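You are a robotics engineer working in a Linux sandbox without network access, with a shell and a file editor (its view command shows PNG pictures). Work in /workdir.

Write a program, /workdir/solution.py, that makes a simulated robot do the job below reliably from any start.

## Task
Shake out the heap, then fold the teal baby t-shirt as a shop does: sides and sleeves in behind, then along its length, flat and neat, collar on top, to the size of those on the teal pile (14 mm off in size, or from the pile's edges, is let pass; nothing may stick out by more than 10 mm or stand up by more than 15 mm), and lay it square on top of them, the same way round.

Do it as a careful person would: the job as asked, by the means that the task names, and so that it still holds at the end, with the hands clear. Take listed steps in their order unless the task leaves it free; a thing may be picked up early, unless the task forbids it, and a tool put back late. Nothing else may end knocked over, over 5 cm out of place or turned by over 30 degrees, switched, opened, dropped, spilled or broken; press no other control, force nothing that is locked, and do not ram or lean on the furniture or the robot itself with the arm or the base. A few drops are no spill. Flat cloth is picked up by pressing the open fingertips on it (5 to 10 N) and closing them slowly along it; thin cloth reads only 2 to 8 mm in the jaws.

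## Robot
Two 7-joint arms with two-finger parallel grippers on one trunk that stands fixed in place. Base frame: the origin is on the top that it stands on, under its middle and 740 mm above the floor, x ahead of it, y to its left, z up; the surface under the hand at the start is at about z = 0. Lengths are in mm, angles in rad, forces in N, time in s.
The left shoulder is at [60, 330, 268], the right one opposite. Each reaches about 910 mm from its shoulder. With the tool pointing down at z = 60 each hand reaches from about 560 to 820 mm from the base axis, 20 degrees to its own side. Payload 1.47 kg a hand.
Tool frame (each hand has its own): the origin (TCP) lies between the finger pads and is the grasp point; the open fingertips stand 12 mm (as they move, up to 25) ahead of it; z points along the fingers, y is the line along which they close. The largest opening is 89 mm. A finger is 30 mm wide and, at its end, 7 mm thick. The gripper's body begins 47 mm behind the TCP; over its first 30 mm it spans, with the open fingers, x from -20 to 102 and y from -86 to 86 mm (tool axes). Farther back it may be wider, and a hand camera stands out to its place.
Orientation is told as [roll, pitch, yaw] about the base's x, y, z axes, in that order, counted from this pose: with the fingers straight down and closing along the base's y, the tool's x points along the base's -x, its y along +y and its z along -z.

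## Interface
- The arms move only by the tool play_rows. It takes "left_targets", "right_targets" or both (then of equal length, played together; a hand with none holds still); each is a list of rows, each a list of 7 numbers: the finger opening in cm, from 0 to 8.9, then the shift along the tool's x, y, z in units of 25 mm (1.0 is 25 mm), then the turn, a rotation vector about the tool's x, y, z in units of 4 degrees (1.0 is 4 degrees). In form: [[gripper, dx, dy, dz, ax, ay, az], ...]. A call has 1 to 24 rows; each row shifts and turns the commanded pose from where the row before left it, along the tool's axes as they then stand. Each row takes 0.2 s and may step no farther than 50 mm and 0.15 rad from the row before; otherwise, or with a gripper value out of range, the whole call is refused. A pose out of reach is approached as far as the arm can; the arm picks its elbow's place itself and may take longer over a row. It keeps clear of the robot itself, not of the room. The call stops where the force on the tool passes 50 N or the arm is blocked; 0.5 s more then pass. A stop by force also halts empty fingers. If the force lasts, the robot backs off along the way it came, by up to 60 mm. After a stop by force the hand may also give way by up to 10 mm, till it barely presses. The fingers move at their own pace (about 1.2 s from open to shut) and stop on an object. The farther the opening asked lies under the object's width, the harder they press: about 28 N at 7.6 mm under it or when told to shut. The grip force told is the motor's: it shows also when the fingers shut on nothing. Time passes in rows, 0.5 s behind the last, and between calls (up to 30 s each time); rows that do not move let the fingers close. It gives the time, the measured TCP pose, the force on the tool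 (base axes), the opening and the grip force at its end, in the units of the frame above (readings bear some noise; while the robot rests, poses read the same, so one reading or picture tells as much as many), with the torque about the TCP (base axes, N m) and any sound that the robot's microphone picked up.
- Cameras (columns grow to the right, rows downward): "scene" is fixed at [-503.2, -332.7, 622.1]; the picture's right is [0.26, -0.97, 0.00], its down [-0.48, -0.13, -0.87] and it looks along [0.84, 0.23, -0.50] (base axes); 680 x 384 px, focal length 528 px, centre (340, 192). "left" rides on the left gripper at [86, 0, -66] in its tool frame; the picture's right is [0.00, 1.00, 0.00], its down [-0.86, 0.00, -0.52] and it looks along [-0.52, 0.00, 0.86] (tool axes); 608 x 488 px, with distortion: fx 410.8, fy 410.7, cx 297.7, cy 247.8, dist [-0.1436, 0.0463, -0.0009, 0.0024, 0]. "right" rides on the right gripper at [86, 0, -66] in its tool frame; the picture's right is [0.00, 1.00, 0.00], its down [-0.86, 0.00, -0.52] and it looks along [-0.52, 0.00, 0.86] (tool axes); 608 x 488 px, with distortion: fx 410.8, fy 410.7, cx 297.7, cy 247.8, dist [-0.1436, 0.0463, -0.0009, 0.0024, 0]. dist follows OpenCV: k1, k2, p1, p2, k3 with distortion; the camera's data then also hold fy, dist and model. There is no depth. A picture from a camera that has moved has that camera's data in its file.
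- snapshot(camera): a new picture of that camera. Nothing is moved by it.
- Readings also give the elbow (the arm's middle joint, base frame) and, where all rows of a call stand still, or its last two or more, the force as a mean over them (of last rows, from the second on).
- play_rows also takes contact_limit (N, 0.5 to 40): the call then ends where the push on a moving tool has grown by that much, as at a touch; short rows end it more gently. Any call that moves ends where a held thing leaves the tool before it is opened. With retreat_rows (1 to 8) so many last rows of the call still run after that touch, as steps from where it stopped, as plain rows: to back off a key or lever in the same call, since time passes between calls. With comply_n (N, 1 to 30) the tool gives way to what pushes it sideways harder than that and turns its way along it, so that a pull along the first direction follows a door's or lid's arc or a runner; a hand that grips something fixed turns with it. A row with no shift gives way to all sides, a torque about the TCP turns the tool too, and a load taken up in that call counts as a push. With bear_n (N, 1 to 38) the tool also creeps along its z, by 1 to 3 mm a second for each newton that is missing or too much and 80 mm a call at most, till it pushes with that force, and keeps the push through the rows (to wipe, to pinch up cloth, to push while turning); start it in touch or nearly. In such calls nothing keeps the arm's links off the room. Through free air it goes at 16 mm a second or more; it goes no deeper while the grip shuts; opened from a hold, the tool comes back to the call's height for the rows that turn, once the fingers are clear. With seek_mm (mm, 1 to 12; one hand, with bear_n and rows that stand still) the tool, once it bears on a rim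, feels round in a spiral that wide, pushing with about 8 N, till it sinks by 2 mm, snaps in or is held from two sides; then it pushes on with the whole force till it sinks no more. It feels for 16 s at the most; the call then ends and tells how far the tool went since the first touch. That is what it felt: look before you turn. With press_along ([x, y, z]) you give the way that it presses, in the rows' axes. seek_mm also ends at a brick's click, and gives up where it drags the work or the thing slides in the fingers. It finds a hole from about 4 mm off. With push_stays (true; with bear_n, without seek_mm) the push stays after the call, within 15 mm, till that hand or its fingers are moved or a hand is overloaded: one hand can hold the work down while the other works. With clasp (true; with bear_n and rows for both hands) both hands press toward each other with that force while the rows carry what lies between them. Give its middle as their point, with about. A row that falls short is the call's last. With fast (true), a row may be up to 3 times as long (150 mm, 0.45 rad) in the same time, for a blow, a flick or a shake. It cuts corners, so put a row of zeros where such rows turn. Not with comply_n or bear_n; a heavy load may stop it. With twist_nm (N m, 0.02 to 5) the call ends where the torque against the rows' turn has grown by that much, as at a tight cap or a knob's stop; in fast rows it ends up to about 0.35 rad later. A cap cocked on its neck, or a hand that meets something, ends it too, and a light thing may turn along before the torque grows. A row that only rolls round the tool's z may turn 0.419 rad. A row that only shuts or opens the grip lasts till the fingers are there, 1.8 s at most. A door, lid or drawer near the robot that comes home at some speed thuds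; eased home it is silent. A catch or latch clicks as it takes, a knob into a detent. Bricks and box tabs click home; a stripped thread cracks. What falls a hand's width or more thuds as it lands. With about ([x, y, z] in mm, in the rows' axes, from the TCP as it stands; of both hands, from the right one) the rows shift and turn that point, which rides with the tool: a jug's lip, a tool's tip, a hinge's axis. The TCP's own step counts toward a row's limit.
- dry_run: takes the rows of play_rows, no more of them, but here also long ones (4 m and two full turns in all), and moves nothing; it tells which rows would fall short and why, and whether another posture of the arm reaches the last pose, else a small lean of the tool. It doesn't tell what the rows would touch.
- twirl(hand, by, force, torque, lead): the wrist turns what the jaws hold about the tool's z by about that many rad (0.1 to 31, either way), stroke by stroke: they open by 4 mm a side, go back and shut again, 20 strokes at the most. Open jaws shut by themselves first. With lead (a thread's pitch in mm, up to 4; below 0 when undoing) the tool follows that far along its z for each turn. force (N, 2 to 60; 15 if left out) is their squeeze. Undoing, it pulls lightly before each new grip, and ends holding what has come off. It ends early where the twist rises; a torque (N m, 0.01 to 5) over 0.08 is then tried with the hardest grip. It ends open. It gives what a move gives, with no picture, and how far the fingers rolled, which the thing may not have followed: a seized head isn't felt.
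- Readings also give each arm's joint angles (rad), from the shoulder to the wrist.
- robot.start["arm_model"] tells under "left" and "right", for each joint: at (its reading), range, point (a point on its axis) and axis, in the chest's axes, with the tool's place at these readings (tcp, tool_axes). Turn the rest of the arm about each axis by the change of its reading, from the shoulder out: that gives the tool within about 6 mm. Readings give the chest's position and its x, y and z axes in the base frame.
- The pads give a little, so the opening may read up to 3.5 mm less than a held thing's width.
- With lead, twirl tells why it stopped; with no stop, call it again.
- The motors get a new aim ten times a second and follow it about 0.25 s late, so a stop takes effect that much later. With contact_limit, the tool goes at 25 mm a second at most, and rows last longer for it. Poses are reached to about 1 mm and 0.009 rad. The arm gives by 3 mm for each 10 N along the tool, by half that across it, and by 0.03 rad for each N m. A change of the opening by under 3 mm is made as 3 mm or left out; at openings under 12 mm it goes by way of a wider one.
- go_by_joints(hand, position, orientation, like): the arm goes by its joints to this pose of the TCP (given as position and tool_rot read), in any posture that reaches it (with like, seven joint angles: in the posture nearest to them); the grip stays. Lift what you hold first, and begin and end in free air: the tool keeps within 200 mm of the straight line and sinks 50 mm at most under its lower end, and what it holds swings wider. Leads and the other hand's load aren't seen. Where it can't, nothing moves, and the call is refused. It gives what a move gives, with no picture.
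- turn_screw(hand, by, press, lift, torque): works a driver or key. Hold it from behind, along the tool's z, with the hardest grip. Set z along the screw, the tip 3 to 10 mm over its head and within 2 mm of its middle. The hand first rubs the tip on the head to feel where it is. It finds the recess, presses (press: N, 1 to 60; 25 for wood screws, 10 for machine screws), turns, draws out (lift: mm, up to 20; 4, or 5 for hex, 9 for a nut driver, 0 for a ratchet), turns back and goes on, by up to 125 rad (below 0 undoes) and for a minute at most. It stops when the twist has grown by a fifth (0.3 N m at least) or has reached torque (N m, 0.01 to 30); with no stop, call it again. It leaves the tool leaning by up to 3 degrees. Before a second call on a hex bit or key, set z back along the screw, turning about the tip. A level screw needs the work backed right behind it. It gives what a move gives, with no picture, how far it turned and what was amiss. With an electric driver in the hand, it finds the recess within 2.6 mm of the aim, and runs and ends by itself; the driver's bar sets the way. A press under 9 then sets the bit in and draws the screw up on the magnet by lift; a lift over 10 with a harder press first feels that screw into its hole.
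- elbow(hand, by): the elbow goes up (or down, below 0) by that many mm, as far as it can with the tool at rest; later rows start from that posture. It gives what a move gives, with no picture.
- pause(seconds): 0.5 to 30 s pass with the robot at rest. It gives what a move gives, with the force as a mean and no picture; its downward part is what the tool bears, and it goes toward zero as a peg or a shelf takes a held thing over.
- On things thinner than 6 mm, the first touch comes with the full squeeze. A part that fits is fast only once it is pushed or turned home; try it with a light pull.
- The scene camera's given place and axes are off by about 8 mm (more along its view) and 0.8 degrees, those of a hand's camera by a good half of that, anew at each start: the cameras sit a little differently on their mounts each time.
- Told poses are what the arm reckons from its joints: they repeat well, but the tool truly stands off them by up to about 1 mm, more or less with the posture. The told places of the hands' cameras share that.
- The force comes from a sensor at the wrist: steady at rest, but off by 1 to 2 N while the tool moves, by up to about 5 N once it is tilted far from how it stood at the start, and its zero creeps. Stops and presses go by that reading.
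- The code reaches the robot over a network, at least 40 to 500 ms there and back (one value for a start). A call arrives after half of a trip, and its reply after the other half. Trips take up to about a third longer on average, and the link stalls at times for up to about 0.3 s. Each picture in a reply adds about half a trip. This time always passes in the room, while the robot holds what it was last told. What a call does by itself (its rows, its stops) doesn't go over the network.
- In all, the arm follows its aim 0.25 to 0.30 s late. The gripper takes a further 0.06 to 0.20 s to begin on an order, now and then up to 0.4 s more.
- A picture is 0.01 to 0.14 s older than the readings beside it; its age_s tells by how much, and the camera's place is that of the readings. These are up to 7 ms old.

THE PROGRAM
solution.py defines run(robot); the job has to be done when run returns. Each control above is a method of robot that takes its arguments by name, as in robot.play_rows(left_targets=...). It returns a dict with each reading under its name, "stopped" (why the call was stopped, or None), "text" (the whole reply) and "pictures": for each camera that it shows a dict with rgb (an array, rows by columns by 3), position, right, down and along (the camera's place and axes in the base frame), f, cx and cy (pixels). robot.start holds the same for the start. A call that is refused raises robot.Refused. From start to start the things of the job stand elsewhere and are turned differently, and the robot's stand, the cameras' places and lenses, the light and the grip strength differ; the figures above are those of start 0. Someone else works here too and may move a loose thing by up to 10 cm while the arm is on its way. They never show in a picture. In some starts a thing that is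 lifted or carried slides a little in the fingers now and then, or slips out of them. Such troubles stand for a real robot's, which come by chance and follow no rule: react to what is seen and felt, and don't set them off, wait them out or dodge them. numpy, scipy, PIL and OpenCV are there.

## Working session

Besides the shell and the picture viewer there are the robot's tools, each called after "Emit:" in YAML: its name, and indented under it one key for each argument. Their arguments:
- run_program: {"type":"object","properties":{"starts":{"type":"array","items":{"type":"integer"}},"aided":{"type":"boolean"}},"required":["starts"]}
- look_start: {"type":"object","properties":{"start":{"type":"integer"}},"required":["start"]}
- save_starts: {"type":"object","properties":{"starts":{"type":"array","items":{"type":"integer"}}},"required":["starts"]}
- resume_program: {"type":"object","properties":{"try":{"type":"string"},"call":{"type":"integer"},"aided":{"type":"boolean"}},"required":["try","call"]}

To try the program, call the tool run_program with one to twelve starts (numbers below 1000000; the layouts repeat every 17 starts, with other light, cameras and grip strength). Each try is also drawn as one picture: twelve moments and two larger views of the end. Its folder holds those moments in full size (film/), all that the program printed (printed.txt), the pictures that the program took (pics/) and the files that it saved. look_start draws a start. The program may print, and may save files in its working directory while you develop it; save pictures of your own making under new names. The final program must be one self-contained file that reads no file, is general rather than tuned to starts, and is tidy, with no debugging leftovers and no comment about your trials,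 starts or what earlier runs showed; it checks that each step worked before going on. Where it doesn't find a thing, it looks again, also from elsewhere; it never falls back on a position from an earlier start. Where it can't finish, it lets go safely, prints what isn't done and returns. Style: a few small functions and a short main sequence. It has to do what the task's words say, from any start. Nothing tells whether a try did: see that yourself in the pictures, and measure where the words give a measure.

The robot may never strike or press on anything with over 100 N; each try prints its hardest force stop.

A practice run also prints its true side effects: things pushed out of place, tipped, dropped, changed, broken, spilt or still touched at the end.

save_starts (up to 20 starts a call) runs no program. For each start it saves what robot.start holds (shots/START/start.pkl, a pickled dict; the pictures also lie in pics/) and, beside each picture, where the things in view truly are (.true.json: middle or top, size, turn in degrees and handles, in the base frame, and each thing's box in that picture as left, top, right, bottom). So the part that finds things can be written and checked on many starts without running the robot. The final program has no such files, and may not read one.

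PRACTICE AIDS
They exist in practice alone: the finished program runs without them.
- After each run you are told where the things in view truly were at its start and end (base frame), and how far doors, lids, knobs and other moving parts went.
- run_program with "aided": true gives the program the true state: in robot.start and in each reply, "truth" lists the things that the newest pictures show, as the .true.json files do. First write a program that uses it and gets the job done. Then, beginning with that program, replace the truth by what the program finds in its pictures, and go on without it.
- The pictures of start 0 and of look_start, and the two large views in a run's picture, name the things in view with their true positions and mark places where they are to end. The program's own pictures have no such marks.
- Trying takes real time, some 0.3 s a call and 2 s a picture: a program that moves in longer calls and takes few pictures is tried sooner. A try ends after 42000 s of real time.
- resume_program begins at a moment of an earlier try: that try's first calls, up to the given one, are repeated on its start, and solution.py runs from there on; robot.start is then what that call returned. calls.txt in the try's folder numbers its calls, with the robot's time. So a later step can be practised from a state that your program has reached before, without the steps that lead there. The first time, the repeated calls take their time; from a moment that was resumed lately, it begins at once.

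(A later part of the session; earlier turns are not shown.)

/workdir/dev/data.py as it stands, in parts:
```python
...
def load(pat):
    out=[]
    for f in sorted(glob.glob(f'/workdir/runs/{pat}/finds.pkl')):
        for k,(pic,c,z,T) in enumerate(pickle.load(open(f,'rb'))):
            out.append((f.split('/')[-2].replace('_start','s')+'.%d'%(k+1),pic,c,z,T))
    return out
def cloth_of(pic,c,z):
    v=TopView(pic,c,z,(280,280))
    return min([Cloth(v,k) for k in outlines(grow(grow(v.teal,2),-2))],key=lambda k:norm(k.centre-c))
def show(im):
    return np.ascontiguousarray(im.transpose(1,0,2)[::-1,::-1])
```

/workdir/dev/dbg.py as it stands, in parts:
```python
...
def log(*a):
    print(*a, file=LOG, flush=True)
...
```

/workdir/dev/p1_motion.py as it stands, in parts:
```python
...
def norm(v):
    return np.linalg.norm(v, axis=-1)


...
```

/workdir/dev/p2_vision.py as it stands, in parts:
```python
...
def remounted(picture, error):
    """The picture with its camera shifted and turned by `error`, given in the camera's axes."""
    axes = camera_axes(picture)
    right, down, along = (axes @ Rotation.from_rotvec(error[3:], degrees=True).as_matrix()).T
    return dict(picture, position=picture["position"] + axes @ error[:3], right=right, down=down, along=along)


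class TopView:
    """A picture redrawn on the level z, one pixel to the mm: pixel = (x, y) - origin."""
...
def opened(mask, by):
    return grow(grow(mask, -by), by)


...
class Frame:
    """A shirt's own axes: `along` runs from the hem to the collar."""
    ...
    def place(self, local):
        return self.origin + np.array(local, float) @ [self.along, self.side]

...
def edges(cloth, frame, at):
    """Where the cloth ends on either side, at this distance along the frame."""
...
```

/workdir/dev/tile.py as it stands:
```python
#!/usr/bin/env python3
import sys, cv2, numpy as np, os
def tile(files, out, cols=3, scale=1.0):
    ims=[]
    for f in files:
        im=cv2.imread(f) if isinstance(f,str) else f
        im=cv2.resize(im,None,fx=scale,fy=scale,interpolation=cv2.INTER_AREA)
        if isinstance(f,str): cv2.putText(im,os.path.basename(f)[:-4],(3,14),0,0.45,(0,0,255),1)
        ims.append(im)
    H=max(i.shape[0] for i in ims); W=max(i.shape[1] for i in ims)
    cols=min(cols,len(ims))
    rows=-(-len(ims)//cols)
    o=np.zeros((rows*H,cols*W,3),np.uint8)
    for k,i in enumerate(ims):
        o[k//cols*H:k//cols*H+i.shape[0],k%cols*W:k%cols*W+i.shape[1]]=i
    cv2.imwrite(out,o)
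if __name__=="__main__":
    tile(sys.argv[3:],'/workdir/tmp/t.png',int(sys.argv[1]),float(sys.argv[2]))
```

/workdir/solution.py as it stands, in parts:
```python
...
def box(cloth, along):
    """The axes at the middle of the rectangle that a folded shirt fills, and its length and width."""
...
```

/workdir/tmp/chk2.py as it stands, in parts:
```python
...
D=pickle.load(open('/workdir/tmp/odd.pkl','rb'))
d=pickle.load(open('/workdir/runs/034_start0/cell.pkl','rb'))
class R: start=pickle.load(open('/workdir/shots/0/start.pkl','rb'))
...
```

```bash
cd /workdir/dev; cat p5_fold.py p6_stack.py
```

```text
# ---------------------------------------------------------------- folding

def fold_track(start, end, opening, last_z, arch=0.8, z=0.5, lean=0):
    """A grip whose inner finger stands on `start`, and the arc that takes it over to `end`."""
    way, radius = unit(end - start), norm(end - start) / 2
    track = nip(start, way, opening, lean, z)
    for angle in np.linspace(0, np.pi, 9)[1:]:
        height = arch * radius * np.sin(angle) + last_z * min(1, 2 * angle / np.pi)
        track.append(pose(start + way * radius * (1 - np.cos(angle)), height, track[0][3]))
    return track


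def fold_over(cell, plan, way, least=1.1):
    cell.pinch(plan, least)
    cell.carry(plan)
    cell.release(plan, 26 * way)


def slide(cell, start, goal, height, force=8, overshoot=0):
    """Press on the folded shirt with open fingers, and shift and turn it from one frame to another."""
    turn = wrap(heading(goal.along) - heading(start.along))
    turn += overshoot * np.sign(turn)
    plan = cell.assign(*[[np.linspace(pose(start.origin, height, yaw, OPEN), pose(goal.origin, height, yaw + turn, OPEN), 7)]
                         for yaw in heading(start.along) + np.array([90, 135, 45, 0] if abs(turn) > 1 else [0, 90])])
    if not plan:
        raise Setback("there is no room to slide the shirt")
    for hand, track in plan.items():
        cell.press(hand, track[0], force)
        cell.move({hand: cell.at[hand] + track[1:] - track[0]}, step=25)
        cell.move({hand: moved(cell.at[hand], dz=90)})


def fold_side(cell, cloth, frame, side, line):
    """Turn one side and its sleeve over; `line` gives the fold's distance from the middle along the shirt."""
    local = frame.local(cloth.outline) * [1, side]
    sleeve = local[local[:, 1] > local[:, 1].max() - 12].mean(0)

    def track(along, edge, slack, last_z):
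        start, end = edge - 22, 2 * line(along) - (edge - 22) + slack
        return fold_track(frame.place([along, side * start]), frame.place([along, side * end]), 28, last_z)

    arm = track(sleeve[0] - 5, sleeve[1], 8, 10)
    seams = [track(along, np.max(side * np.array(edges(cloth, frame, along))), 0, 7) for along in (22, 40, 58)]
    plan = cell.assign(*[(arm, seam) for seam in seams])
    if not plan:
        raise Setback("there is no room to fold a side in")
    fold_over(cell, plan, -side * frame.side)


def find_strip(cell, along):
    """The axes at the hem of the shirt with its sides folded in, and its length and width."""
    cloth = cell.find_shirt(z=6)
    middle, size = box(cloth, along)
    frame = Frame(middle.place([-size[0] / 2, 0]), middle.along)
    log("strip", size.round(), frame.origin.round(), [np.round(edges(cloth, frame, at)).astype(int).tolist() for at in range(10, 310, 40)])
    return frame, size


def fold_sides(cell, cloth, frame, width, side):
    """Fold in the given side, and then the other. The first will trail on the way to the pile and slacken
    at the hem, so it is taken in a little more there."""
    taper = np.poly1d([V["taper"] / 240, -V["taper"]])
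    fold_side(cell, cloth, frame, side, taper + width / 2)
    cloth = cell.find_shirt(z=4)
    frame, _ = fit_pattern(cloth, frame, folded=side)
    stations = np.arange(20, 290, 30)
    first = np.poly1d(np.polyfit(stations, [np.max(side * np.array(edges(cloth, frame, at))) for at in stations], 1))
    log("edges", [np.round(edges(cloth, frame, at)).astype(int).tolist() for at in range(10, 310, 40)])
    fold_side(cell, cloth, frame, -side, lambda along: np.clip(width + taper(along) - first(along), width / 2 - 8, width / 2 + 8))
    return find_strip(cell, frame.along)


def find_packet(cell):
    cloth = cell.find_shirt(z=12, height=330)
    return cloth, *box(cloth, print_direction(cloth))


def half_fold_plan(cell, frame, length, need):
    """Bring the shoulders over onto the hem. They go up first, which draws the hem in by about 45 mm."""
    held, end = length - 46, V["land"]
    way = [(held - 4, 45), (held - 5, 90), (held - 6, 125), (0.73 * held + 0.27 * end, 120),
           (0.43 * held + 0.57 * end, 103), (end + 36, 62), (end, 20)]
    grips = {side: nip(frame.place([held, side]), -frame.along, 34) for side in (64, -64)}
    return cell.assign([track + [pose(frame.place([along, side]), z, track[0][3]) for along, z in way]
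                        for side, track in grips.items()], need=need)


def find_hem(cell, frame):
    """How far along a frame the hem lies, seen past the raised shoulders."""
    view = TopView(cell.picture("left"), frame.place([45, 0]), 6, (90, 90))
    local = frame.local(np.argwhere(opened(view.teal, 3))[:, ::-1] + view.origin)
    cv2.imwrite("hem.png", view.rgb[..., ::-1].transpose(1, 0, 2)[::-1, ::-1])
    if len(local) < 500:
        raise Setback("the hem is not to be seen")
    return np.percentile(local[:, 0], 3)


def fold_in_half(cell, frame, size, side):
    plan = half_fold_plan(cell, frame, size[0], 1)
    if not plan:
        grasp = Frame(frame.place([90, 0]), frame.along)
        slide(cell, grasp, Frame(grasp.origin - (frame.origin[0] - cell.spot[0] + 194) * frame.along, frame.along), 36)
        frame, size = find_strip(cell, frame.along)
        plan = half_fold_plan(cell, frame, size[0], -8)
    if not plan:
        raise Setback("there is no room to fold the shirt in half")
    cell.pinch(plan, 3.0)
    cell.carry(plan, last=-2)
    hem = find_hem(cell, frame)
    log("hem at", round(hem), frame.place([hem, 0]).round())
    shift = np.clip(hem - 45, -20, 20) * frame.along + V["taper"] / 2 * side * frame.side
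    cell.carry({hand: [moved(p, shift) for p in track] for hand, track in plan.items()}, first=-2)
    cell.release(plan, -26 * frame.along)
    cell.shirt_at = frame.place([hem + size[0] / 4, 0])


def turn_round(cell):
    """Turn the folded shirt on the table until its collar points away from the robot."""
    stage = Frame(cell.spot - [15, 20], [1, 0])
    for _ in range(3):
        cloth, packet, size = find_packet(cell)
        log("packet", packet.origin.round(), round(heading(packet.along)), size.round())
        if abs(heading(packet.along)) < 18:
            return cloth, packet, size
        slide(cell, packet, stage, 42, overshoot=10)
        cell.shirt_at = stage.origin
    raise Setback("the folded shirt would not turn")


def check_packet(cloth, packet, size, wanted):
    """The size must be the pile's, and the collar must lie level with the hem and flat, without deep shadows."""
    bee = Frame(cloth.yellow.mean(0), packet.along)
    collar, chest = (patch(cloth.view, bee, along, 65, cloth.view.light) for along in ((72, 115), (40, 60)))
    log("staged", (size - wanted).round(), "collar", round(np.percentile(collar, 3) / np.median(chest), 2), "bee", (size[0] / 2 - packet.local(bee.origin)[0]).round())
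    if np.abs(size - wanted).max() > 12:
        raise Setback("the folded shirt is not of the pile's size")
    if size[0] / 2 - packet.local(bee.origin)[0] > PRINT_TO_COLLAR + 13:
        raise Setback("the hem sticks out from under the collar")
    if np.percentile(collar, 3) < 0.69 * np.median(chest):
        raise Setback("the collar does not lie flat")


# ---------------------------------------------------------------- stacking

def find_pile(cell):
    """The axes and the size of the pile's top shirt."""
    if cell.pile_top is None:
        cell.pile_at = cell.find(cell.pile_at, 30, 380).centre
        cell.pile_top = np.percentile(cell.relief(cell.pile_at, 20).within(Frame(cell.pile_at, [1, 0]), 120)[:, 2], 90)
    cloth = cell.find(cell.pile_at, cell.pile_top - 20, 330)
    cell.pile_at = cloth.centre
    return box(cloth, print_direction(cloth))


def leading_side(cell, pile):
    """The side of the pile that faces away from the work spot."""
    return np.sign(pile.side @ (pile.origin - cell.spot))


def drag_plan(cell, packet, width, pile, top):
    """Take the packet by one side, draw it round the arm's base and up onto the pile. Its other side never
    leaves the ground, which keeps the folds shut."""
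    side, held = leading_side(cell, pile), width / 2 - 34
    base = min(BASE.values(), key=lambda at: norm(pile.origin - at))
    track = nip(packet.place([0, side * held]), -side * packet.side, 44, 14)
    yaw, turn, way = track[0][3], wrap(heading(pile.along) - heading(packet.along)), side * pile.side
    ramp = [(-116, 87, 12), (-71, 90, 14), (-41, 90, 20), (-10, 59, 28), (V["over"], 14, V["end_lean"])]
    ramp = [pose(pile.origin + (held + along) * way, top + z, yaw + turn, 0, lean * way) for along, z, lean in ramp]
    start = packet.place([0, side * (held + 20)])
    asides = np.outer(np.arange(-72, 73, 4), across(unit(ramp[0][:2] - start)))
    for share in np.linspace(0, 0.875, 8):
        options = start + share * (ramp[0][:2] - start) + asides * (share > 0)
        turned = turn * np.clip(2 * share - 0.8, 0, 1)
        lean = 12 * side * direction(heading(packet.side) + turned)
        gap = np.minimum(norm(options - base) - 174, norm(options + 4.7 * lean - base) - 178)
        room = np.minimum(sample(cell.room, options - cell.map_origin), 105) + 3 * np.minimum(gap, 0)
        height = np.interp(share, (0, 0.45), (35, V["cruise"]))
        track.append(pose(options[np.argmax(room - 0.2 * norm(asides))], height, yaw + turned, 0, lean))
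    return cell.assign([track + ramp])


def lay_on_pile(cell, packet, width, pile, top):
    plan = drag_plan(cell, packet, width, pile, top)
    if not plan:
        raise Setback("the pile is out of reach")
    cell.pinch(plan, 5.5)
    truth_now(cell, "drag0")
    cell.carry(plan, last=-4, step=25)
    truth_now(cell, "drag1")
    cell.carry(plan, first=-4, step=22)
    truth_now(cell, "drag2")
    way = leading_side(cell, pile) * pile.side
    cell.move({hand: [moved(cell.at[hand], out * way, dz, 26) for out, dz in ((0, 0), (6, 0), (26, 2), (46, 8), (60, 100))] for hand in plan})


def misfit_on_pile(cell, face, pile, size):
    """The axes of the shirt on the pile, and how far its outline stands out beyond the pile's on each side."""
    cloth = cell.find(pile.origin, cell.pile_top + 10, 380)
    now, likeness = recognise(face, TopView(cloth.view.picture, pile.origin, cell.pile_top + 22), pile)
    local = pile.local(cloth.outline)
    beyond = np.r_[local.max(0), -local.min(0)] - np.tile(size / 2, 2)
    log("ON PILE", pile.local(now.origin).round(), round(wrap(heading(now.along) - heading(pile.along))), round(likeness, 2), "beyond", beyond.round())
    judge(cell, cloth)
    if likeness < 0.55:
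        raise Setback("the shirt has lost its shape on the way to the pile")
    return now, beyond


def square_up(cell, face, pile, size):
    """Shift and turn the shirt on the pile, a little farther than it is off, since its layers give."""
    for attempt in range(3):
        now, beyond = misfit_on_pile(cell, face, pile, size)
        shift, turn = pile.origin - now.origin, wrap(heading(pile.along) - heading(now.along))
        if attempt == 2 or abs(turn) < 3.5 and np.abs(pile.local(now.origin)).max() < 6:
            return
        goal = Frame(pile.origin + 5 * unit(shift) * (norm(shift) > 4), direction(heading(pile.along) + 2 * np.sign(turn) * (abs(turn) > 2)))
        slide(cell, now, goal, cell.pile_top + 42, 5)


def pat_flat(cell, pile, size):
    """Press down what stands up on the shirt. Gives by how much its highest point then stands over the rest."""
    for attempt in range(7):
        relief = cell.relief(pile.origin, cell.pile_top)
        points = relief.within(pile, size - 12) - [0, 0, cell.pile_top]
        peak = points[points[:, 2] >= np.percentile(points[:, 2], 99)]
        *at, height = peak[norm(peak[:, :2] - np.median(peak[:, :2], axis=0)).argmin()]
        excess = height - min(np.median(points[:, 2]), 22)
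        log("RELIEF", np.percentile(points[:, 2], [10, 50, 90, 99.5]).round(), pile.local(at).round(), "true", TRUTH.get("top_z", 0) - 40)
        draw_relief(relief, cell.pile_top)
        if attempt == 6 or excess < 8:
            return excess
        out = at - min(BASE.values(), key=lambda base: norm(at - base))
        pat = pose(at, cell.pile_top + 45, heading(pile.along), 20, np.clip((215 - norm(out)) / 4, 0, 22) * unit(out))
        for hand, track in (cell.assign([[pat]], need=3) or {}).items():
            cell.press(hand, track[0], 10)
            cell.move({hand: moved(cell.at[hand], dz=90)})


def clear_pile(cell):
    """Lift the shirt off the pile if it lies there."""
    if norm(cell.shirt_at - cell.pile_at) < 130:
        points = cell.relief(cell.pile_at, cell.pile_top).within(Frame(cell.pile_at, [1, 0]), 150)
        shirt = points[points[:, 2] > cell.pile_top + 8, :2]
        if len(shirt) > 1000:
            lift_and_lay(cell, one_hand_plan(cell, grip(shirt.mean(0), 90, 44, np.array([8, 0]), cell.pile_top + 4)))


def stack(cell):
    """Bring the folded shirt onto the pile, and check that it lies square and flat there."""
    pile, size = find_pile(cell)
    cloth, packet, packet_size = turn_round(cell)
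    check_packet(cloth, packet, packet_size, size)
    face = patch(TopView(cloth.view.picture, packet.origin, 22), packet, (-65, 65), 65)
    lay_on_pile(cell, packet, packet_size[1], pile, cell.pile_top)
    square_up(cell, face, pile, size)
    if pat_flat(cell, pile, size) > 14:
        raise Setback("the shirt does not lie flat on the pile")
    now, beyond = misfit_on_pile(cell, face, pile, size)
    if beyond.max() > 10 or np.abs(pile.local(now.origin)).max() > 8 or abs(wrap(heading(now.along) - heading(pile.along))) > 5:
        raise Setback("the shirt does not lie square on the pile")
```

```bash
cd /workdir/dev; cat m12.py dbg.py
```

```text
V = dict(over=13, end_lean=35, land=94, cruise=115, taper=9, skim=(6, 0), until=760)
class TimeUp(Exception): pass
def check_time(cell):
    if cell.reading["time_s"] > V["until"]: raise TimeUp
def one_round(cell):
    survey(cell)
    log("survey", cell.shirt_at, cell.pile_at, cell.spot)
    pickle.dump(dict(mount=cell.mount, table=cell.table, room=cell.room.astype(np.float16), spot=cell.spot, pile_at=cell.pile_at), open("cell.pkl", "wb"))
    clear_pile(cell)
    pile, size = find_pile(cell)
    log("pile", pile.origin.round(), round(heading(pile.along)), size.round(), cell.pile_top)
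    cloth, frame = spread_face_down(cell)
    log("FLAT")
    if cell.reading["time_s"] > V["until"] - 200: raise TimeUp
    side = leading_side(cell, pile)
    fold_in_half(cell, *fold_sides(cell, cloth, frame, size[1] - 9, side), side)
    stack(cell)
    log("DONE")
def run(robot):
    k = int(np.argmin(norm(np.array(STARTS) - robot.start["right_position"])))
    n = [0, 1, 3, 4, 5, 6, 7, 8, 9, 10, 12, 16, 2, 11, 13, 14, 15].index(k)
    V.update(skim=((6, 0), (4.5, 3))[n % 2])
    log(k, V)
    cell = Cell(robot)
    try:
        for _ in range(4):
            try:
                one_round(cell)
            except Setback as e:
                log("ROUND SETBACK", e)
                cell.let_go()
            check_time(cell)
    except TimeUp:
        pass
    print("t", cell.reading["time_s"], "real", round(time.time() - T0))

# ---- debugging wrappers (development only)
import time, pickle
LOG = open("log.txt", "w")
T0 = time.time()
def log(*a):
    print(*a, file=LOG, flush=True)
_move = Arms.move
LAST = [0, 0]
def _logged(self, paths, step=45.0, **o):
    try:
        _move(self, paths, step, **o)
    except Setback as e:
        log("  SETBACK", e, "|", self.reading["text"][:900].replace("\n", " "), self.reading["left_joint angles"], self.reading["right_joint angles"])
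        raise
    finally:
        r = self.reading
        if r["time_s"] - LAST[0] > 8 and LAST[1] < 2:
            LAST[1] += 1
            log("  SLOW", r["text"].replace("\n", " ")[420:1300])
        LAST[0] = r["time_s"]
        log("  mv t=%.1f real=%.0f" % (r["time_s"], time.time() - T0), *["%s cmd%s got%s yaw%.0f w%.1f F%s" % (h[0], np.round(np.atleast_2d(paths[h])[-1]).astype(int).tolist(), np.round(r[h + "_position"]).astype(int).tolist(), np.degrees(r[h + "_tool_rot"][2]), r[h + "_gripper_width"], np.round(r[h + "_ft_force"]).astype(int).tolist()) for h in paths], r["stopped"] or "")
Arms.move = _logged
COUNT = [0]
TRUTH = {}
_picture = Cell.picture
def _pic(self, hand):
    r = self.robot.snapshot(camera=hand)
    t = r.get("truth")
    for x in (t["things"] if isinstance(t, dict) else t or []):
        if x["name"].startswith("teal"):
            TRUTH.update(x)
            log("   truth", np.array(x["own_corners"]).astype(int).tolist(), [int(v) for v in x["neck"]], x["lies_open"], "top", x["top_z"], "corners", np.array(x["corners"]).astype(int).tolist())
    piles = [(np.array(x["centre"]).astype(int).tolist(), int(x["yaw"] + 90)) for x in (t["things"] if isinstance(t, dict) else t or []) if x["name"].startswith("folded")]
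    if piles and piles != TRUTH.get("piles"):
        TRUTH["piles"] = piles
        log("   piles", sorted(piles, key=lambda p: -p[0][2]))
    return remounted(r["pictures"][hand], self.mount[hand])
Cell.picture = _pic
def _refusals(robot):
    go = robot.go_by_joints
    def wrapped(**k):
        try:
            return go(**k)
        except robot.Refused as e:
            log("  REFUSED", k["hand"], np.round(k["position"]), np.round(k["orientation"], 2), str(e)[:200])
            raise
    return wrapped
def draw(cloth, tag="", marks=(), lines=(), half=260):
    v = cloth.view
    im = v.rgb[..., ::-1].copy()
    for l in lines:
        cv2.polylines(im, [np.round(np.array(l) - v.origin).astype(np.int32)], True, (255, 0, 255), 1)
    for m in marks:
        cv2.circle(im, tuple(int(c) for c in np.round(m - v.origin)), 4, (0, 0, 255), 1)
    c = np.round(cloth.centre - v.origin).astype(int)
    im = cv2.getRectSubPix(im, (2 * half, 2 * half), (float(c[0]), float(c[1])))
    COUNT[0] += 1
    cv2.imwrite("o%02d_%s.png" % (COUNT[0], tag), im.transpose(1, 0, 2)[::-1, ::-1])
def side_shot(cell, hand, tag):
    COUNT[0] += 1
    cv2.imwrite("o%02d_%s.png" % (COUNT[0], tag), cell.picture(hand)["rgb"][::-1, ::-1, ::-1])
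SAVED = []
_find = Cell.find
def _found(self, near, z, height, *a):
    c = _find(self, near, z, height, *a)
    SAVED.append((c.view.picture, c.centre, z, dict(TRUTH)))
    pickle.dump(SAVED, open("finds.pkl", "wb"))
    f, mis = fit_body(c)
    log("find", COUNT[0] + 1, c.centre.round(), c.area, "whole" if c.whole else "CUT", "up" if c.face_up else "", "hem None misfit", round(mis, 1))
    draw(c, "t%.0f" % self.reading["time_s"], [c.outline[i] for i, _, _ in c.corners()], [f.place(PATTERN)] if mis < 12 else [])
    return c
Cell.find = _found
_assign = Cell.assign
def _asg(self, *c, **k):
    p = _assign(self, *c, **k)
    log("  assign least %.0f" % self.least, p and {h: t[0, :4].round().tolist() for h, t in p.items()})
    return p
Cell.assign = _asg
STARTS = [[374.7, -462.1, 355.7], [433.7, -445.7, 295.3], [462.0, 34.8, 275.1], [413.5, -484.4, 287.4], [360.6, -529.4, 347.4], [367.0, -525.1, 308.3], [325.5, -423.1, 366.8], [390.4, -531.2, 339.7], [371.1, -453.5, 341.2], [383.0, -513.5, 352.3], [363.3, -536.4, 328.1], [394.2, -505.4, 332.9], [353.3, -486.7, 363.5], [356.9, -532.2, 320.0], [419.4, -484.4, 324.4], [379.1, -401.7, 312.0], [415.4, -470.9, 286.8]]
def oblique(cell, at, z):
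    """side view from the right hand"""
    yaw = 90 if at[1] > -200 else 270
    p = np.array([min(max(at[0], 275), 280), at[1] + (-150 if yaw == 90 else 170)])
    cell.travel({"right": pose(p, z + 83 + 30 * (yaw == 270), wrist_yaw("right", p, yaw), OPEN, -15 * direction(yaw))})
    side_shot(cell, "right", "side")

def draw_relief(r, floor):
    col = cv2.applyColorMap(np.clip((r.height - floor) * 6, 0, 255).astype(np.uint8), cv2.COLORMAP_JET); col[~r.sure] = 0
    COUNT[0] += 1
    cv2.imwrite("o%02d_h.png" % COUNT[0], cv2.resize(col, (520, 520)).transpose(1, 0, 2)[::-1, ::-1])
    SAVED.extend((p, r.origin + 130, floor, dict(TRUTH)) for p in r.pictures)
    pickle.dump(SAVED, open("finds.pkl", "wb"))
_swing = Arms.swing
def _swung(self, hand, goal):
    t = self.reading["time_s"]
    if not hasattr(self, "_wrapped"):
        self._wrapped = True
        try: self.robot.go_by_joints = _refusals(self.robot)
        except Exception as e: log("no wrap", e)
    try:
        _swing(self, hand, goal)
    finally:
        r = self.reading
        LAST[0] = r["time_s"]
        log("  mv swing %s %s dt%.1f J%s" % (hand, goal.round().astype(int).tolist(), r["time_s"] - t, np.round(r[hand + "_joint angles"], 1).tolist()), r["stopped"] or "")
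Arms.swing = _swung
def truth_now(cell, tag, save=False):
    r = cell.robot.snapshot(camera="scene")
    t = r.get("truth")
    for x in (t["things"] if isinstance(t, dict) else t or []):
        if x["name"].startswith("teal"):
            log("T", tag, np.array(x["own_corners"]).astype(int).tolist(), [int(v) for v in x["neck"]], x["lies_open"], "top", x["top_z"])
    log("T   piles", sorted([(np.array(x["centre"]).astype(int).tolist(), int(x["yaw"] + 90)) for x in (t["things"] if isinstance(t, dict) else t or []) if x["name"].startswith("folded")], key=lambda p: -p[0][2]))
    if save:
        cv2.imwrite("s_%s.png" % tag, r["pictures"]["scene"]["rgb"][..., ::-1])

def judge(cell, cloth):
    """true corners of the shirt in the frame of the pile's top shirt"""
    c, a = max(TRUTH.get("piles", [([200, -550, 30], 0)]), key=lambda p: p[0][2])
    f = Frame(c[:2], direction(a))
    if "corners" in TRUTH:
        log("JUDGE corners", f.local(np.array(TRUTH["corners"])[:, :2]).round().astype(int).tolist(), "own", f.local(np.array(TRUTH["own_corners"])[:, :2]).round().astype(int).tolist(),
            "neck", f.local(np.array(TRUTH["neck"][:2])).round(), "top", TRUTH["top_z"] - 40, "pile", c, a)
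    im = TopView(cloth.view.picture, f.origin, 52, (200, 200))
    rgb = im.rgb[..., ::-1].copy()
    m = np.c_[-f.side * 0.5, -f.along * 0.5, f.place([130, 130]) - im.origin]
    rgb = cv2.warpAffine(rgb, m, (520, 520), flags=cv2.WARP_INVERSE_MAP | cv2.INTER_LINEAR)
    cv2.rectangle(rgb, (260 - 163, 260 - 178), (260 + 163, 260 + 178), (255, 0, 255), 1)
    COUNT[0] += 1
    cv2.imwrite("o%02d_judge.png" % COUNT[0], rgb)
```

```bash
cd /workdir/dev; cat ed.py; cat t_half.py; cat data.py; ls /workdir; ls /workdir/tries 2>/dev/null | tail -20
```

```text
def ed(f,*pairs):
    s=open('/workdir/dev/'+f).read()
    for a,b in pairs:
        if isinstance(a,tuple):
            i=s.index(a[0]); j=s.index(a[1],i) if a[1] else len(s); s=s[:i]+b+s[j:]
        else:
            assert s.count(a)==1,(f,s.count(a),a)
            s=s.replace(a,b)
    open('/workdir/dev/'+f,'w').write(s)
exec(open('/workdir/dev/data.py').read())
import re
ims=[]
for d in [d for run in sys.argv[1:] for d in sorted(glob.glob(f'/workdir/runs/{run}_start*'),key=lambda d:int(d.split('start')[1]))]:
    if not os.path.exists(d+'/finds.pkl'): continue
    F=pickle.load(open(d+'/finds.pkl','rb')); L=open(d+'/log.txt').read().split('\n'); k=-1; want=False
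    for i,l in enumerate(L):
        if l.startswith('find'):
            c=np.array(l.split('[')[1].split(']')[0].split(),float)
            k=next(j for j in range(k+1,len(F)) if norm(F[j][1]-c)<1)
            if want and c[1]>-250:
                want=False; S=1.3
                f=Frame(c-[35,0],[-1,0]); v=TopView(F[k][0],c,15,(280,280))
                m=np.c_[-f.side/S,-f.along/S,f.place([70,100])-v.origin]
                im2=cv2.warpAffine(v.rgb[...,::-1].copy(),m,(260,190),flags=cv2.WARP_INVERSE_MAP|cv2.INTER_LINEAR)
                ims.append(np.vstack([im,im2]))
        if l.startswith('  assign') and '{' in l: plan=eval(l.split(' ',5)[5]); i0=i
        if l.startswith('hem at'):
            pic,c,z,T=F[k]; ws=[]; want=True
            for m in L[i0:i]:
                g=[x for x in re.findall(r'([lr]) cmd\[[^\]]*, (\d+)\] got\[[^\]]*\] yaw\S+ w([\d.]+) F\[-?\d+, -?\d+, (-?\d+)',m) if x[1]=='0']
                if g: ws.append(' '.join(f'{x[0]}{x[2]}' for x in g))
            S=1.3; f=Frame(np.array(T['neck'][:2])-[40,0],[1,0]); v=TopView(pic,c,8,(280,280))
            m=np.c_[-f.side/S,-f.along/S,f.place([65,100])-v.origin]
            g=np.clip(128+v.grain(10)*500,0,255).astype(np.uint8)
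            im=cv2.cvtColor(cv2.warpAffine(g,m,(260,150),flags=cv2.WARP_INVERSE_MAP|cv2.INTER_LINEAR),cv2.COLOR_GRAY2BGR)
            px=lambda p: np.round(([65,100]-f.local(np.array(p)))[...,::-1]*S).astype(np.int32)
            for h,(x,y,zz,yaw) in plan.items():
                for a,b in ((17,24),(-17,-24)):
                    cv2.polylines(im,[px(Frame([x,y],direction(yaw)).place([[-15,a],[15,a],[15,b],[-15,b]]))],True,(0,0,255),1)
            cv2.putText(im,d.split('/')[-1].replace('start',''),(3,12),0,0.45,(255,0,0),1)
            cv2.putText(im,'|'.join(ws),(3,145),0,0.42,(255,0,0),1)
tile(ims,'/workdir/tmp/t.png',7,1)
import pickle,sys,time,glob,os
exec(''.join(open(f).read() for f in sorted(glob.glob('/workdir/dev/p[1-8]_*.py'))))
sys.path.insert(0,'/workdir/dev')
from tile import tile
np.set_printoptions(precision=2,suppress=True,linewidth=200)
def load(pat):
    out=[]
    for f in sorted(glob.glob(f'/workdir/runs/{pat}/finds.pkl')):
        for k,(pic,c,z,T) in enumerate(pickle.load(open(f,'rb'))):
            out.append((f.split('/')[-2].replace('_start','s')+'.%d'%(k+1),pic,c,z,T))
    return out
def cloth_of(pic,c,z):
    v=TopView(pic,c,z,(280,280))
    return min([Cloth(v,k) for k in outlines(grow(grow(v.teal,2),-2))],key=lambda k:norm(k.centre-c))
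def show(im):
    return np.ascontiguousarray(im.transpose(1,0,2)[::-1,::-1])
dev
pics
runs
shots
solution.py
start0
tmp
```

```bash
cd /workdir; ls runs/035_start108 | head -60; ls runs/035_start108/pics | head -80 | tr '\n' ' '; cat runs/035_start108/pics/$(ls runs/035_start108/pics | grep json | head -20 | tail -1); grep -n "hem at\|strip\|staged" runs/035_start*/log.txt | cut -c1-230; head -20 runs/035_start108/calls.txt; df -h /workdir | tail -1
```

```text
calls.txt
cell.pkl
film
film.png
finds.pkl
hem.png
log.txt
o01_t51.png
o02_t77.png
o03_t88.png
o04_t131.png
o05_t174.png
o06_t214.png
o07_t245.png
o08_t286.png
o09_t308.png
o10_t352.png
o11_t366.png
o12_t400.png
o13_t442.png
o14_judge.png
o15_h.png
o16_h.png
o17_h.png
o18_t533.png
o19_judge.png
o20_t654.png
o21_t666.png
o22_t715.png
o23_t757.png
o24_t801.png
pics
printed.txt
solution.py
000_left.json 000_left.png 000_right.json 000_right.png 000_scene.json 000_scene.png 005_left.json 005_left.png 006_right.json 006_right.png 010_left.json 010_left.png 012_right.json 012_right.png 017_left.json 017_left.png 018_right.json 018_right.png 022_left.json 022_left.png 023_right.json 023_right.png 029_right.json 029_right.png 033_right.json 033_right.png 037_right.json 037_right.png 041_right.json 041_right.png 047_right.json 047_right.png 067_left.json 067_left.png 085_left.json 085_left.png 100_left.json 100_left.png 103_left.json 103_left.png 118_left.json 118_left.png 134_left.json 134_left.png 143_left.json 143_left.png 146_left.json 146_left.png 153_left.json 153_left.png 162_right.json 162_right.png 169_left.json 169_left.png 184_left.json 184_left.png 190_scene.json 190_scene.png 192_scene.json 192_scene.png 194_scene.json 194_scene.png 200_right.json 200_right.png 203_right.json 203_right.png 207_right.json 207_right.png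 218_right.json 218_right.png 221_right.json 221_right.png 232_right.json 232_right.png 235_right.json 235_right.png 239_right.json 239_right.png 242_left.json 242_left.png {"position": [266.8, -0.3, 559.6], "right": [0.0012, -1.0, 0.0], "down": [-0.9811, -0.0012, 0.1936], "along": [-0.1936, -0.0003, -0.9811], "f": 410.8, "cx": 297.7, "cy": 247.8, "fy": 410.7, "dist": [-0.1436, 0.0463, -0.0009, 0.0024, 0], "model": "radial", "age_s": 0.113}runs/035_start108/log.txt:110:strip [349. 154.] [101.  24.] [[-72, 76], [-75, 77], [-77, 77], [-78, 78], [-77, 77], [-76, 76], [-78, 76], [-79, 76]]
runs/035_start108/log.txt:123:strip [349. 155.] [62. 29.] [[-73, 77], [-76, 78], [-78, 78], [-78, 78], [-77, 77], [-76, 76], [-78, 76], [-80, 76]]
runs/035_start108/log.txt:132:hem at 46 [108.  23.]
runs/035_start108/log.txt:163:staged [-4. -4.] collar 0.78 bee 149.0
runs/035_start126/log.txt:124:strip [345. 146.] [89.  6.] [[-71, 66], [-73, 69], [-74, 72], [-73, 73], [-73, 73], [-71, 72], [-72, 71], [-75, 66]]
runs/035_start126/log.txt:135:strip [347. 147.] [61.  6.] [[-70, 67], [-73, 71], [-74, 73], [-74, 74], [-73, 73], [-72, 72], [-73, 71], [-76, 66]]
runs/035_start126/log.txt:145:hem at 50 [111.   5.]
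runs/035_start126/log.txt:179:staged [-1. -6.] collar 0.79 bee 147.0
runs/035_start144/log.txt:109:strip [341. 161.] [96.  2.] [[-75, 76], [-78, 78], [-80, 80], [-80, 80], [-81, 81], [-82, 80], [-85, 80], [-88, 80]]
runs/035_start144/log.txt:122:strip [341. 161.] [62.  4.] [[-76, 74], [-79, 78], [-81, 79], [-81, 81], [-81, 81], [-81, 81], [-84, 82], [-85, 82]]
runs/035_start144/log.txt:131:hem at 46 [109.   3.]
runs/035_start144/log.txt:164:staged [-4.  7.] collar 0.77 bee 144.0
runs/035_start17/log.txt:108:strip [339. 154.] [90.  1.] [[-73, 74], [-75, 77], [-79, 78], [-78, 78], [-77, 77], [-75, 75], [-78, 73], [-79, 74]]
runs/035_start17/log.txt:125:strip [342. 154.] [62.  1.] [[-73, 74], [-75, 77], [-77, 78], [-78, 78], [-77, 77], [-76, 75], [-78, 73], [-80, 74]]
runs/035_start17/log.txt:133:hem at 42 [104.   0.]
runs/035_start17/log.txt:164:staged [-12.  -4.] collar 0.58 bee 137.0
runs/035_start180/log.txt:108:strip [347. 156.] [101.   8.] [[-73, 73], [-74, 76], [-74, 77], [-77, 78], [-78, 78], [-78, 78], [-79, 79], [-77, 79]]
runs/035_start180/log.txt:119:strip [346. 156.] [62.  9.] [[-73, 74], [-75, 78], [-76, 78], [-78, 78], [-78, 78], [-78, 78], [-79, 79], [-77, 79]]
runs/035_start180/log.txt:127:hem at 45 [107.   8.]
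runs/035_start180/log.txt:157:staged [-8. -0.] collar 0.81 bee 141.0
runs/035_start199/log.txt:109:strip [342. 156.] [84. 14.] [[-70, 72], [-75, 76], [-78, 78], [-78, 78], [-78, 78], [-77, 77], [-80, 77], [-81, 76]]
runs/035_start199/log.txt:120:strip [343. 155.] [60. 15.] [[-69, 72], [-74, 77], [-78, 79], [-78, 78], [-78, 77], [-78, 78], [-81, 77], [-82, 76]]
runs/035_start199/log.txt:128:hem at 44 [104.  12.]
runs/035_start199/log.txt:158:staged [-8.  4.] collar 0.81 bee 137.0
runs/035_start220/log.txt:110:strip [346. 155.] [86. -1.] [[-72, 76], [-76, 79], [-78, 79], [-78, 78], [-78, 78], [-76, 77], [-79, 77], [-80, 78]]
runs/035_start220/log.txt:121:strip [346. 155.] [62. -4.] [[-72, 77], [-76, 80], [-78, 80], [-78, 78], [-77, 77], [-77, 77], [-79, 77], [-81, 77]]
runs/035_start220/log.txt:130:hem at 42 [104.  -2.]
runs/035_start35/log.txt:145:strip [346. 150.] [90.  8.] [[-72, 73], [-76, 75], [-77, 75], [-76, 76], [-75, 75], [-73, 73], [-75, 74], [-75, 75]]
runs/035_start35/log.txt:156:strip [348. 151.] [62. 10.] [[-72, 73], [-76, 74], [-78, 75], [-76, 76], [-75, 75], [-74, 74], [-76, 74], [-76, 74]]
runs/035_start35/log.txt:164:hem at 46 [108.   8.]
runs/035_start35/log.txt:194:staged [-2. -7.] collar 0.76 bee 150.0
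runs/035_start54/log.txt:123:strip [341. 154.] [94.  1.] [[-80, 74], [-79, 76], [-78, 78], [-78, 78], [-77, 76], [-75, 76], [-75, 73], [-74, 83]]
runs/035_start54/log.txt:138:strip [342. 158.] [61.  1.] [[-80, 75], [-80, 77], [-78, 79], [-79, 79], [-79, 79], [-78, 77], [-78, 76], [-77, 82]]
runs/035_start54/log.txt:146:hem at 38 [100.   1.]
runs/035_start54/log.txt:174:staged [-11.  10.] collar 0.82 bee 140.0
runs/035_start72/log.txt:126:strip [346. 154.] [92. -1.] [[-76, 72], [-76, 74], [-77, 76], [-77, 77], [-77, 77], [-76, 77], [-77, 77], [-79, 77]]
runs/035_start72/log.txt:141:strip [347. 155.] [61. -3.] [[-74, 72], [-76, 77], [-76, 77], [-78, 77], [-77, 77], [-77, 76], [-78, 76], [-79, 76]]
runs/035_start72/log.txt:149:hem at 47 [109.  -2.]
runs/035_start72/log.txt:179:staged [-4. -2.] collar 0.83 bee 148.0
1 5.2 s go_by_joints
2 10.3 s go_by_joints
3 10.7 s snapshot
4 11.5 s snapshot
5 16.2 s go_by_joints
6 20.9 s go_by_joints
7 21.4 s snapshot
8 22.2 s snapshot
9 28.2 s go_by_joints
10 33.6 s go_by_joints
11 34.1 s snapshot
12 34.7 s snapshot
13 38.9 s go_by_joints
14 43.2 s go_by_joints
15 43.7 s snapshot
16 44.4 s snapshot
17 46.5 s go_by_joints
18 51.3 s go_by_joints
19 53.0 s pause
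20 53.7 s snapshot
/dev/vda        252G  7.2G   74G   9% /
```

```bash
cd /workdir/dev; cat > t_hem2.py <<'EOF'
exec(open('/workdir/dev/data.py').read())
import re, json
ims=[]
def loadpic(f):
    j=json.load(open(f)); p={k:(np.array(v) if isinstance(v,list) else v) for k,v in j.items()}
    p['rgb']=cv2.imread(f.replace('.json','.png'))[...,::-1].copy(); return p
for d in [d for run in sys.argv[1:] for d in sorted(glob.glob(f'/workdir/runs/{run}_start*'),key=lambda d:int(d.split('start')[1]))]:
    if not os.path.exists(d+'/finds.pkl'): continue
    F=pickle.load(open(d+'/finds.pkl','rb')); L=open(d+'/log.txt').read().split('\n'); k=-1
    mount=pickle.load(open(d+'/cell.pkl','rb'))['mount']['left']
    files=sorted(glob.glob(d+'/pics/*_left.json'))
    for i,l in enumerate(L):
        if l.startswith('find'):
            c=np.array(l.split('[')[1].split(']')[0].split(),float)
            k=next(j for j in range(k+1,len(F)) if norm(F[j][1]-c)<1)
        if l.startswith('hem at'):
            pic,c,z,T=F[k]
            n=next(n for n,f in enumerate(files) if np.array_equal(loadpic(f)['rgb'],pic['rgb']))
            mid=remounted(loadpic(files[n+1]),mount)
            cloth=cloth_of(pic,c,z); middle,size=box(cloth,[1,0]); frame=Frame(middle.place([-size[0]/2,0]),middle.along)
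            view=TopView(mid,frame.place([45,0]),6,(110,110))
            pts=np.argwhere(opened(view.teal,3))[:,::-1]+view.origin
            local=frame.local(pts)
            p3=np.percentile(local[:,0],3)
            ends=[local[np.abs(local[:,1]-s)<4,0].min() for s in range(-56,57,16) if (np.abs(local[:,1]-s)<4).any()]
            hem=np.median(ends)
            sd=[local[np.abs(local[:,0]-hem-a)<3,1] for a in (10,20,30)]
            up=np.mean(edges(cloth,frame,size[0]-55))
            st=next((m for m in L[i:] if m.startswith('staged')),'')
            print(d.split('/')[-1],l[:10],'p3 %.1f med %.1f'%(p3,hem),np.round(ends).astype(int),[(round(s.min()),round(s.max())) for s in sd if len(s)],'up %.1f'%up,'len',size[0].round(),st)
            im=view.rgb[...,::-1].copy(); im[~view.seen]//=3
            cv2.polylines(im,[np.round(frame.place([[hem,-70],[hem,70]])-view.origin).astype(np.int32)],False,(0,0,255),1)
            im=show(im); cv2.putText(im,d.split('/')[-1].replace('start',''),(3,12),0,0.45,(255,0,0),1); ims.append(im)
tile(ims,'/workdir/tmp/t.png',6,1.2)
EOF
python3 t_hem2.py 034 035
```

```text
034_start1 hem at 46  p3 46.6 med 43.8 [43 43 44 44 44 45 45 43] [(-83, 73), (-83, 73), (-82, 73)] up -1.6 len 346.0 staged [ 1. -1.] collar 0.79 bee 152.0
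034_start3 hem at 41  p3 41.2 med 38.9 [36 35 39 39 39 39 39 37] [(-78, 84), (-77, 84), (-77, 84)] up -3.8 len 343.0 staged [-7.  7.] collar 0.85 bee 145.0
034_start4 hem at 45  p3 45.9 med 44.1 [42 43 44 44 45 45 45 40] [(-86, 83), (-87, 84), (-87, 84)] up -2.2 len 347.0 
034_start5 hem at 41  p3 41.2 med 38.1 [38 38 39 38 39 38 38 37] [(-82, 83), (-81, 83), (-82, 84)] up -1.8 len 347.0 staged [-2.  6.] collar 0.78 bee 148.0
034_start8 hem at 47  p3 47.8 med 44.9 [46 44 45 45 45 45 45 44] [(-77, 77), (-76, 78), (-80, 78)] up -3.1 len 345.0 staged [-1. -3.] collar 0.81 bee 154.0
034_start9 hem at 38  p3 38.6 med 34.6 [34 33 36 36 36 32 32 35] [(-78, 80), (-76, 81), (-75, 83)] up 0.0 len 345.0 staged [-1.  4.] collar 0.82 bee 156.0
034_start10 hem at 46  p3 46.6 med 43.5 [40 43 44 44 44 44 44 42] [(-98, 73), (-96, 75), (-93, 76)] up -2.5 len 341.0 staged [-6.  6.] collar 0.78 bee 141.0
034_start12 hem at 48  p3 48.0 med 45.8 [42 45 44 46 46 46 47 48] [(-82, 81), (-81, 81), (-77, 82)] up -2.6 len 347.0 staged [-1. -1.] collar 0.85 bee 153.0
035_start17 hem at 42  p3 43.0 med 40.3 [39 41 41 42 41 40 40 39] [(-78, 75), (-79, 76), (-80, 76)] up -3.0 len 342.0 staged [-12.  -4.] collar 0.58 bee 137.0
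035_start35 hem at 46  p3 46.4 med 43.7 [41 45 46 44 44 43 43 42] [(-72, 79), (-73, 80), (-73, 80)] up -1.4 len 348.0 staged [-2. -7.] collar 0.76 bee 150.0
035_start54 hem at 38  p3 37.8 med 37.3 [34 38 38 37 37 37 30 26] [(-85, 78), (-84, 78), (-83, 78)] up 2.6 len 342.0 staged [-11.  10.] collar 0.82 bee 140.0
035_start72 hem at 47  p3 48.0 med 48.3 [41 40 42 48 51 51 48 51] [(-82, 75), (-82, 77), (-82, 78)] up -1.9 len 347.0 staged [-4. -2.] collar 0.83 bee 148.0
035_start108 hem at 46  p3 47.3 med 44.4 [43 44 44 44 45 45 46 44] [(-80, 77), (-81, 77), (-82, 77)] up -2.0 len 349.0 staged [-4. -4.] collar 0.78 bee 149.0
035_start126 hem at 50  p3 50.0 med 48.2 [42 47 48 49 48 49 48 45] [(-73, 72), (-73, 72), (-74, 72)] up -4.8 len 346.0 staged [-1. -6.] collar 0.79 bee 147.0
035_start144 hem at 46  p3 46.0 med 43.6 [43 45 44 44 43 44 44 39] [(-80, 76), (-82, 77), (-84, 78)] up -1.1 len 342.0 staged [-4.  7.] collar 0.77 bee 144.0
035_start180 hem at 45  p3 45.4 med 43.3 [41 43 43 43 44 44 43 40] [(-78, 77), (-78, 77), (-79, 78)] up 1.0 len 346.0 staged [-8. -0.] collar 0.81 bee 141.0
035_start199 hem at 44  p3 45.2 med 42.2 [36 41 41 42 42 43 44 44] [(-68, 81), (-70, 81), (-71, 82)] up -3.2 len 343.0 staged [-8.  4.] collar 0.81 bee 137.0
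035_start220 hem at 42  p3 42.3 med 39.9 [35 35 40 40 41 41 40 40] [(-74, 80), (-75, 81), (-76, 83)] up -1.8 len 346.0 
```

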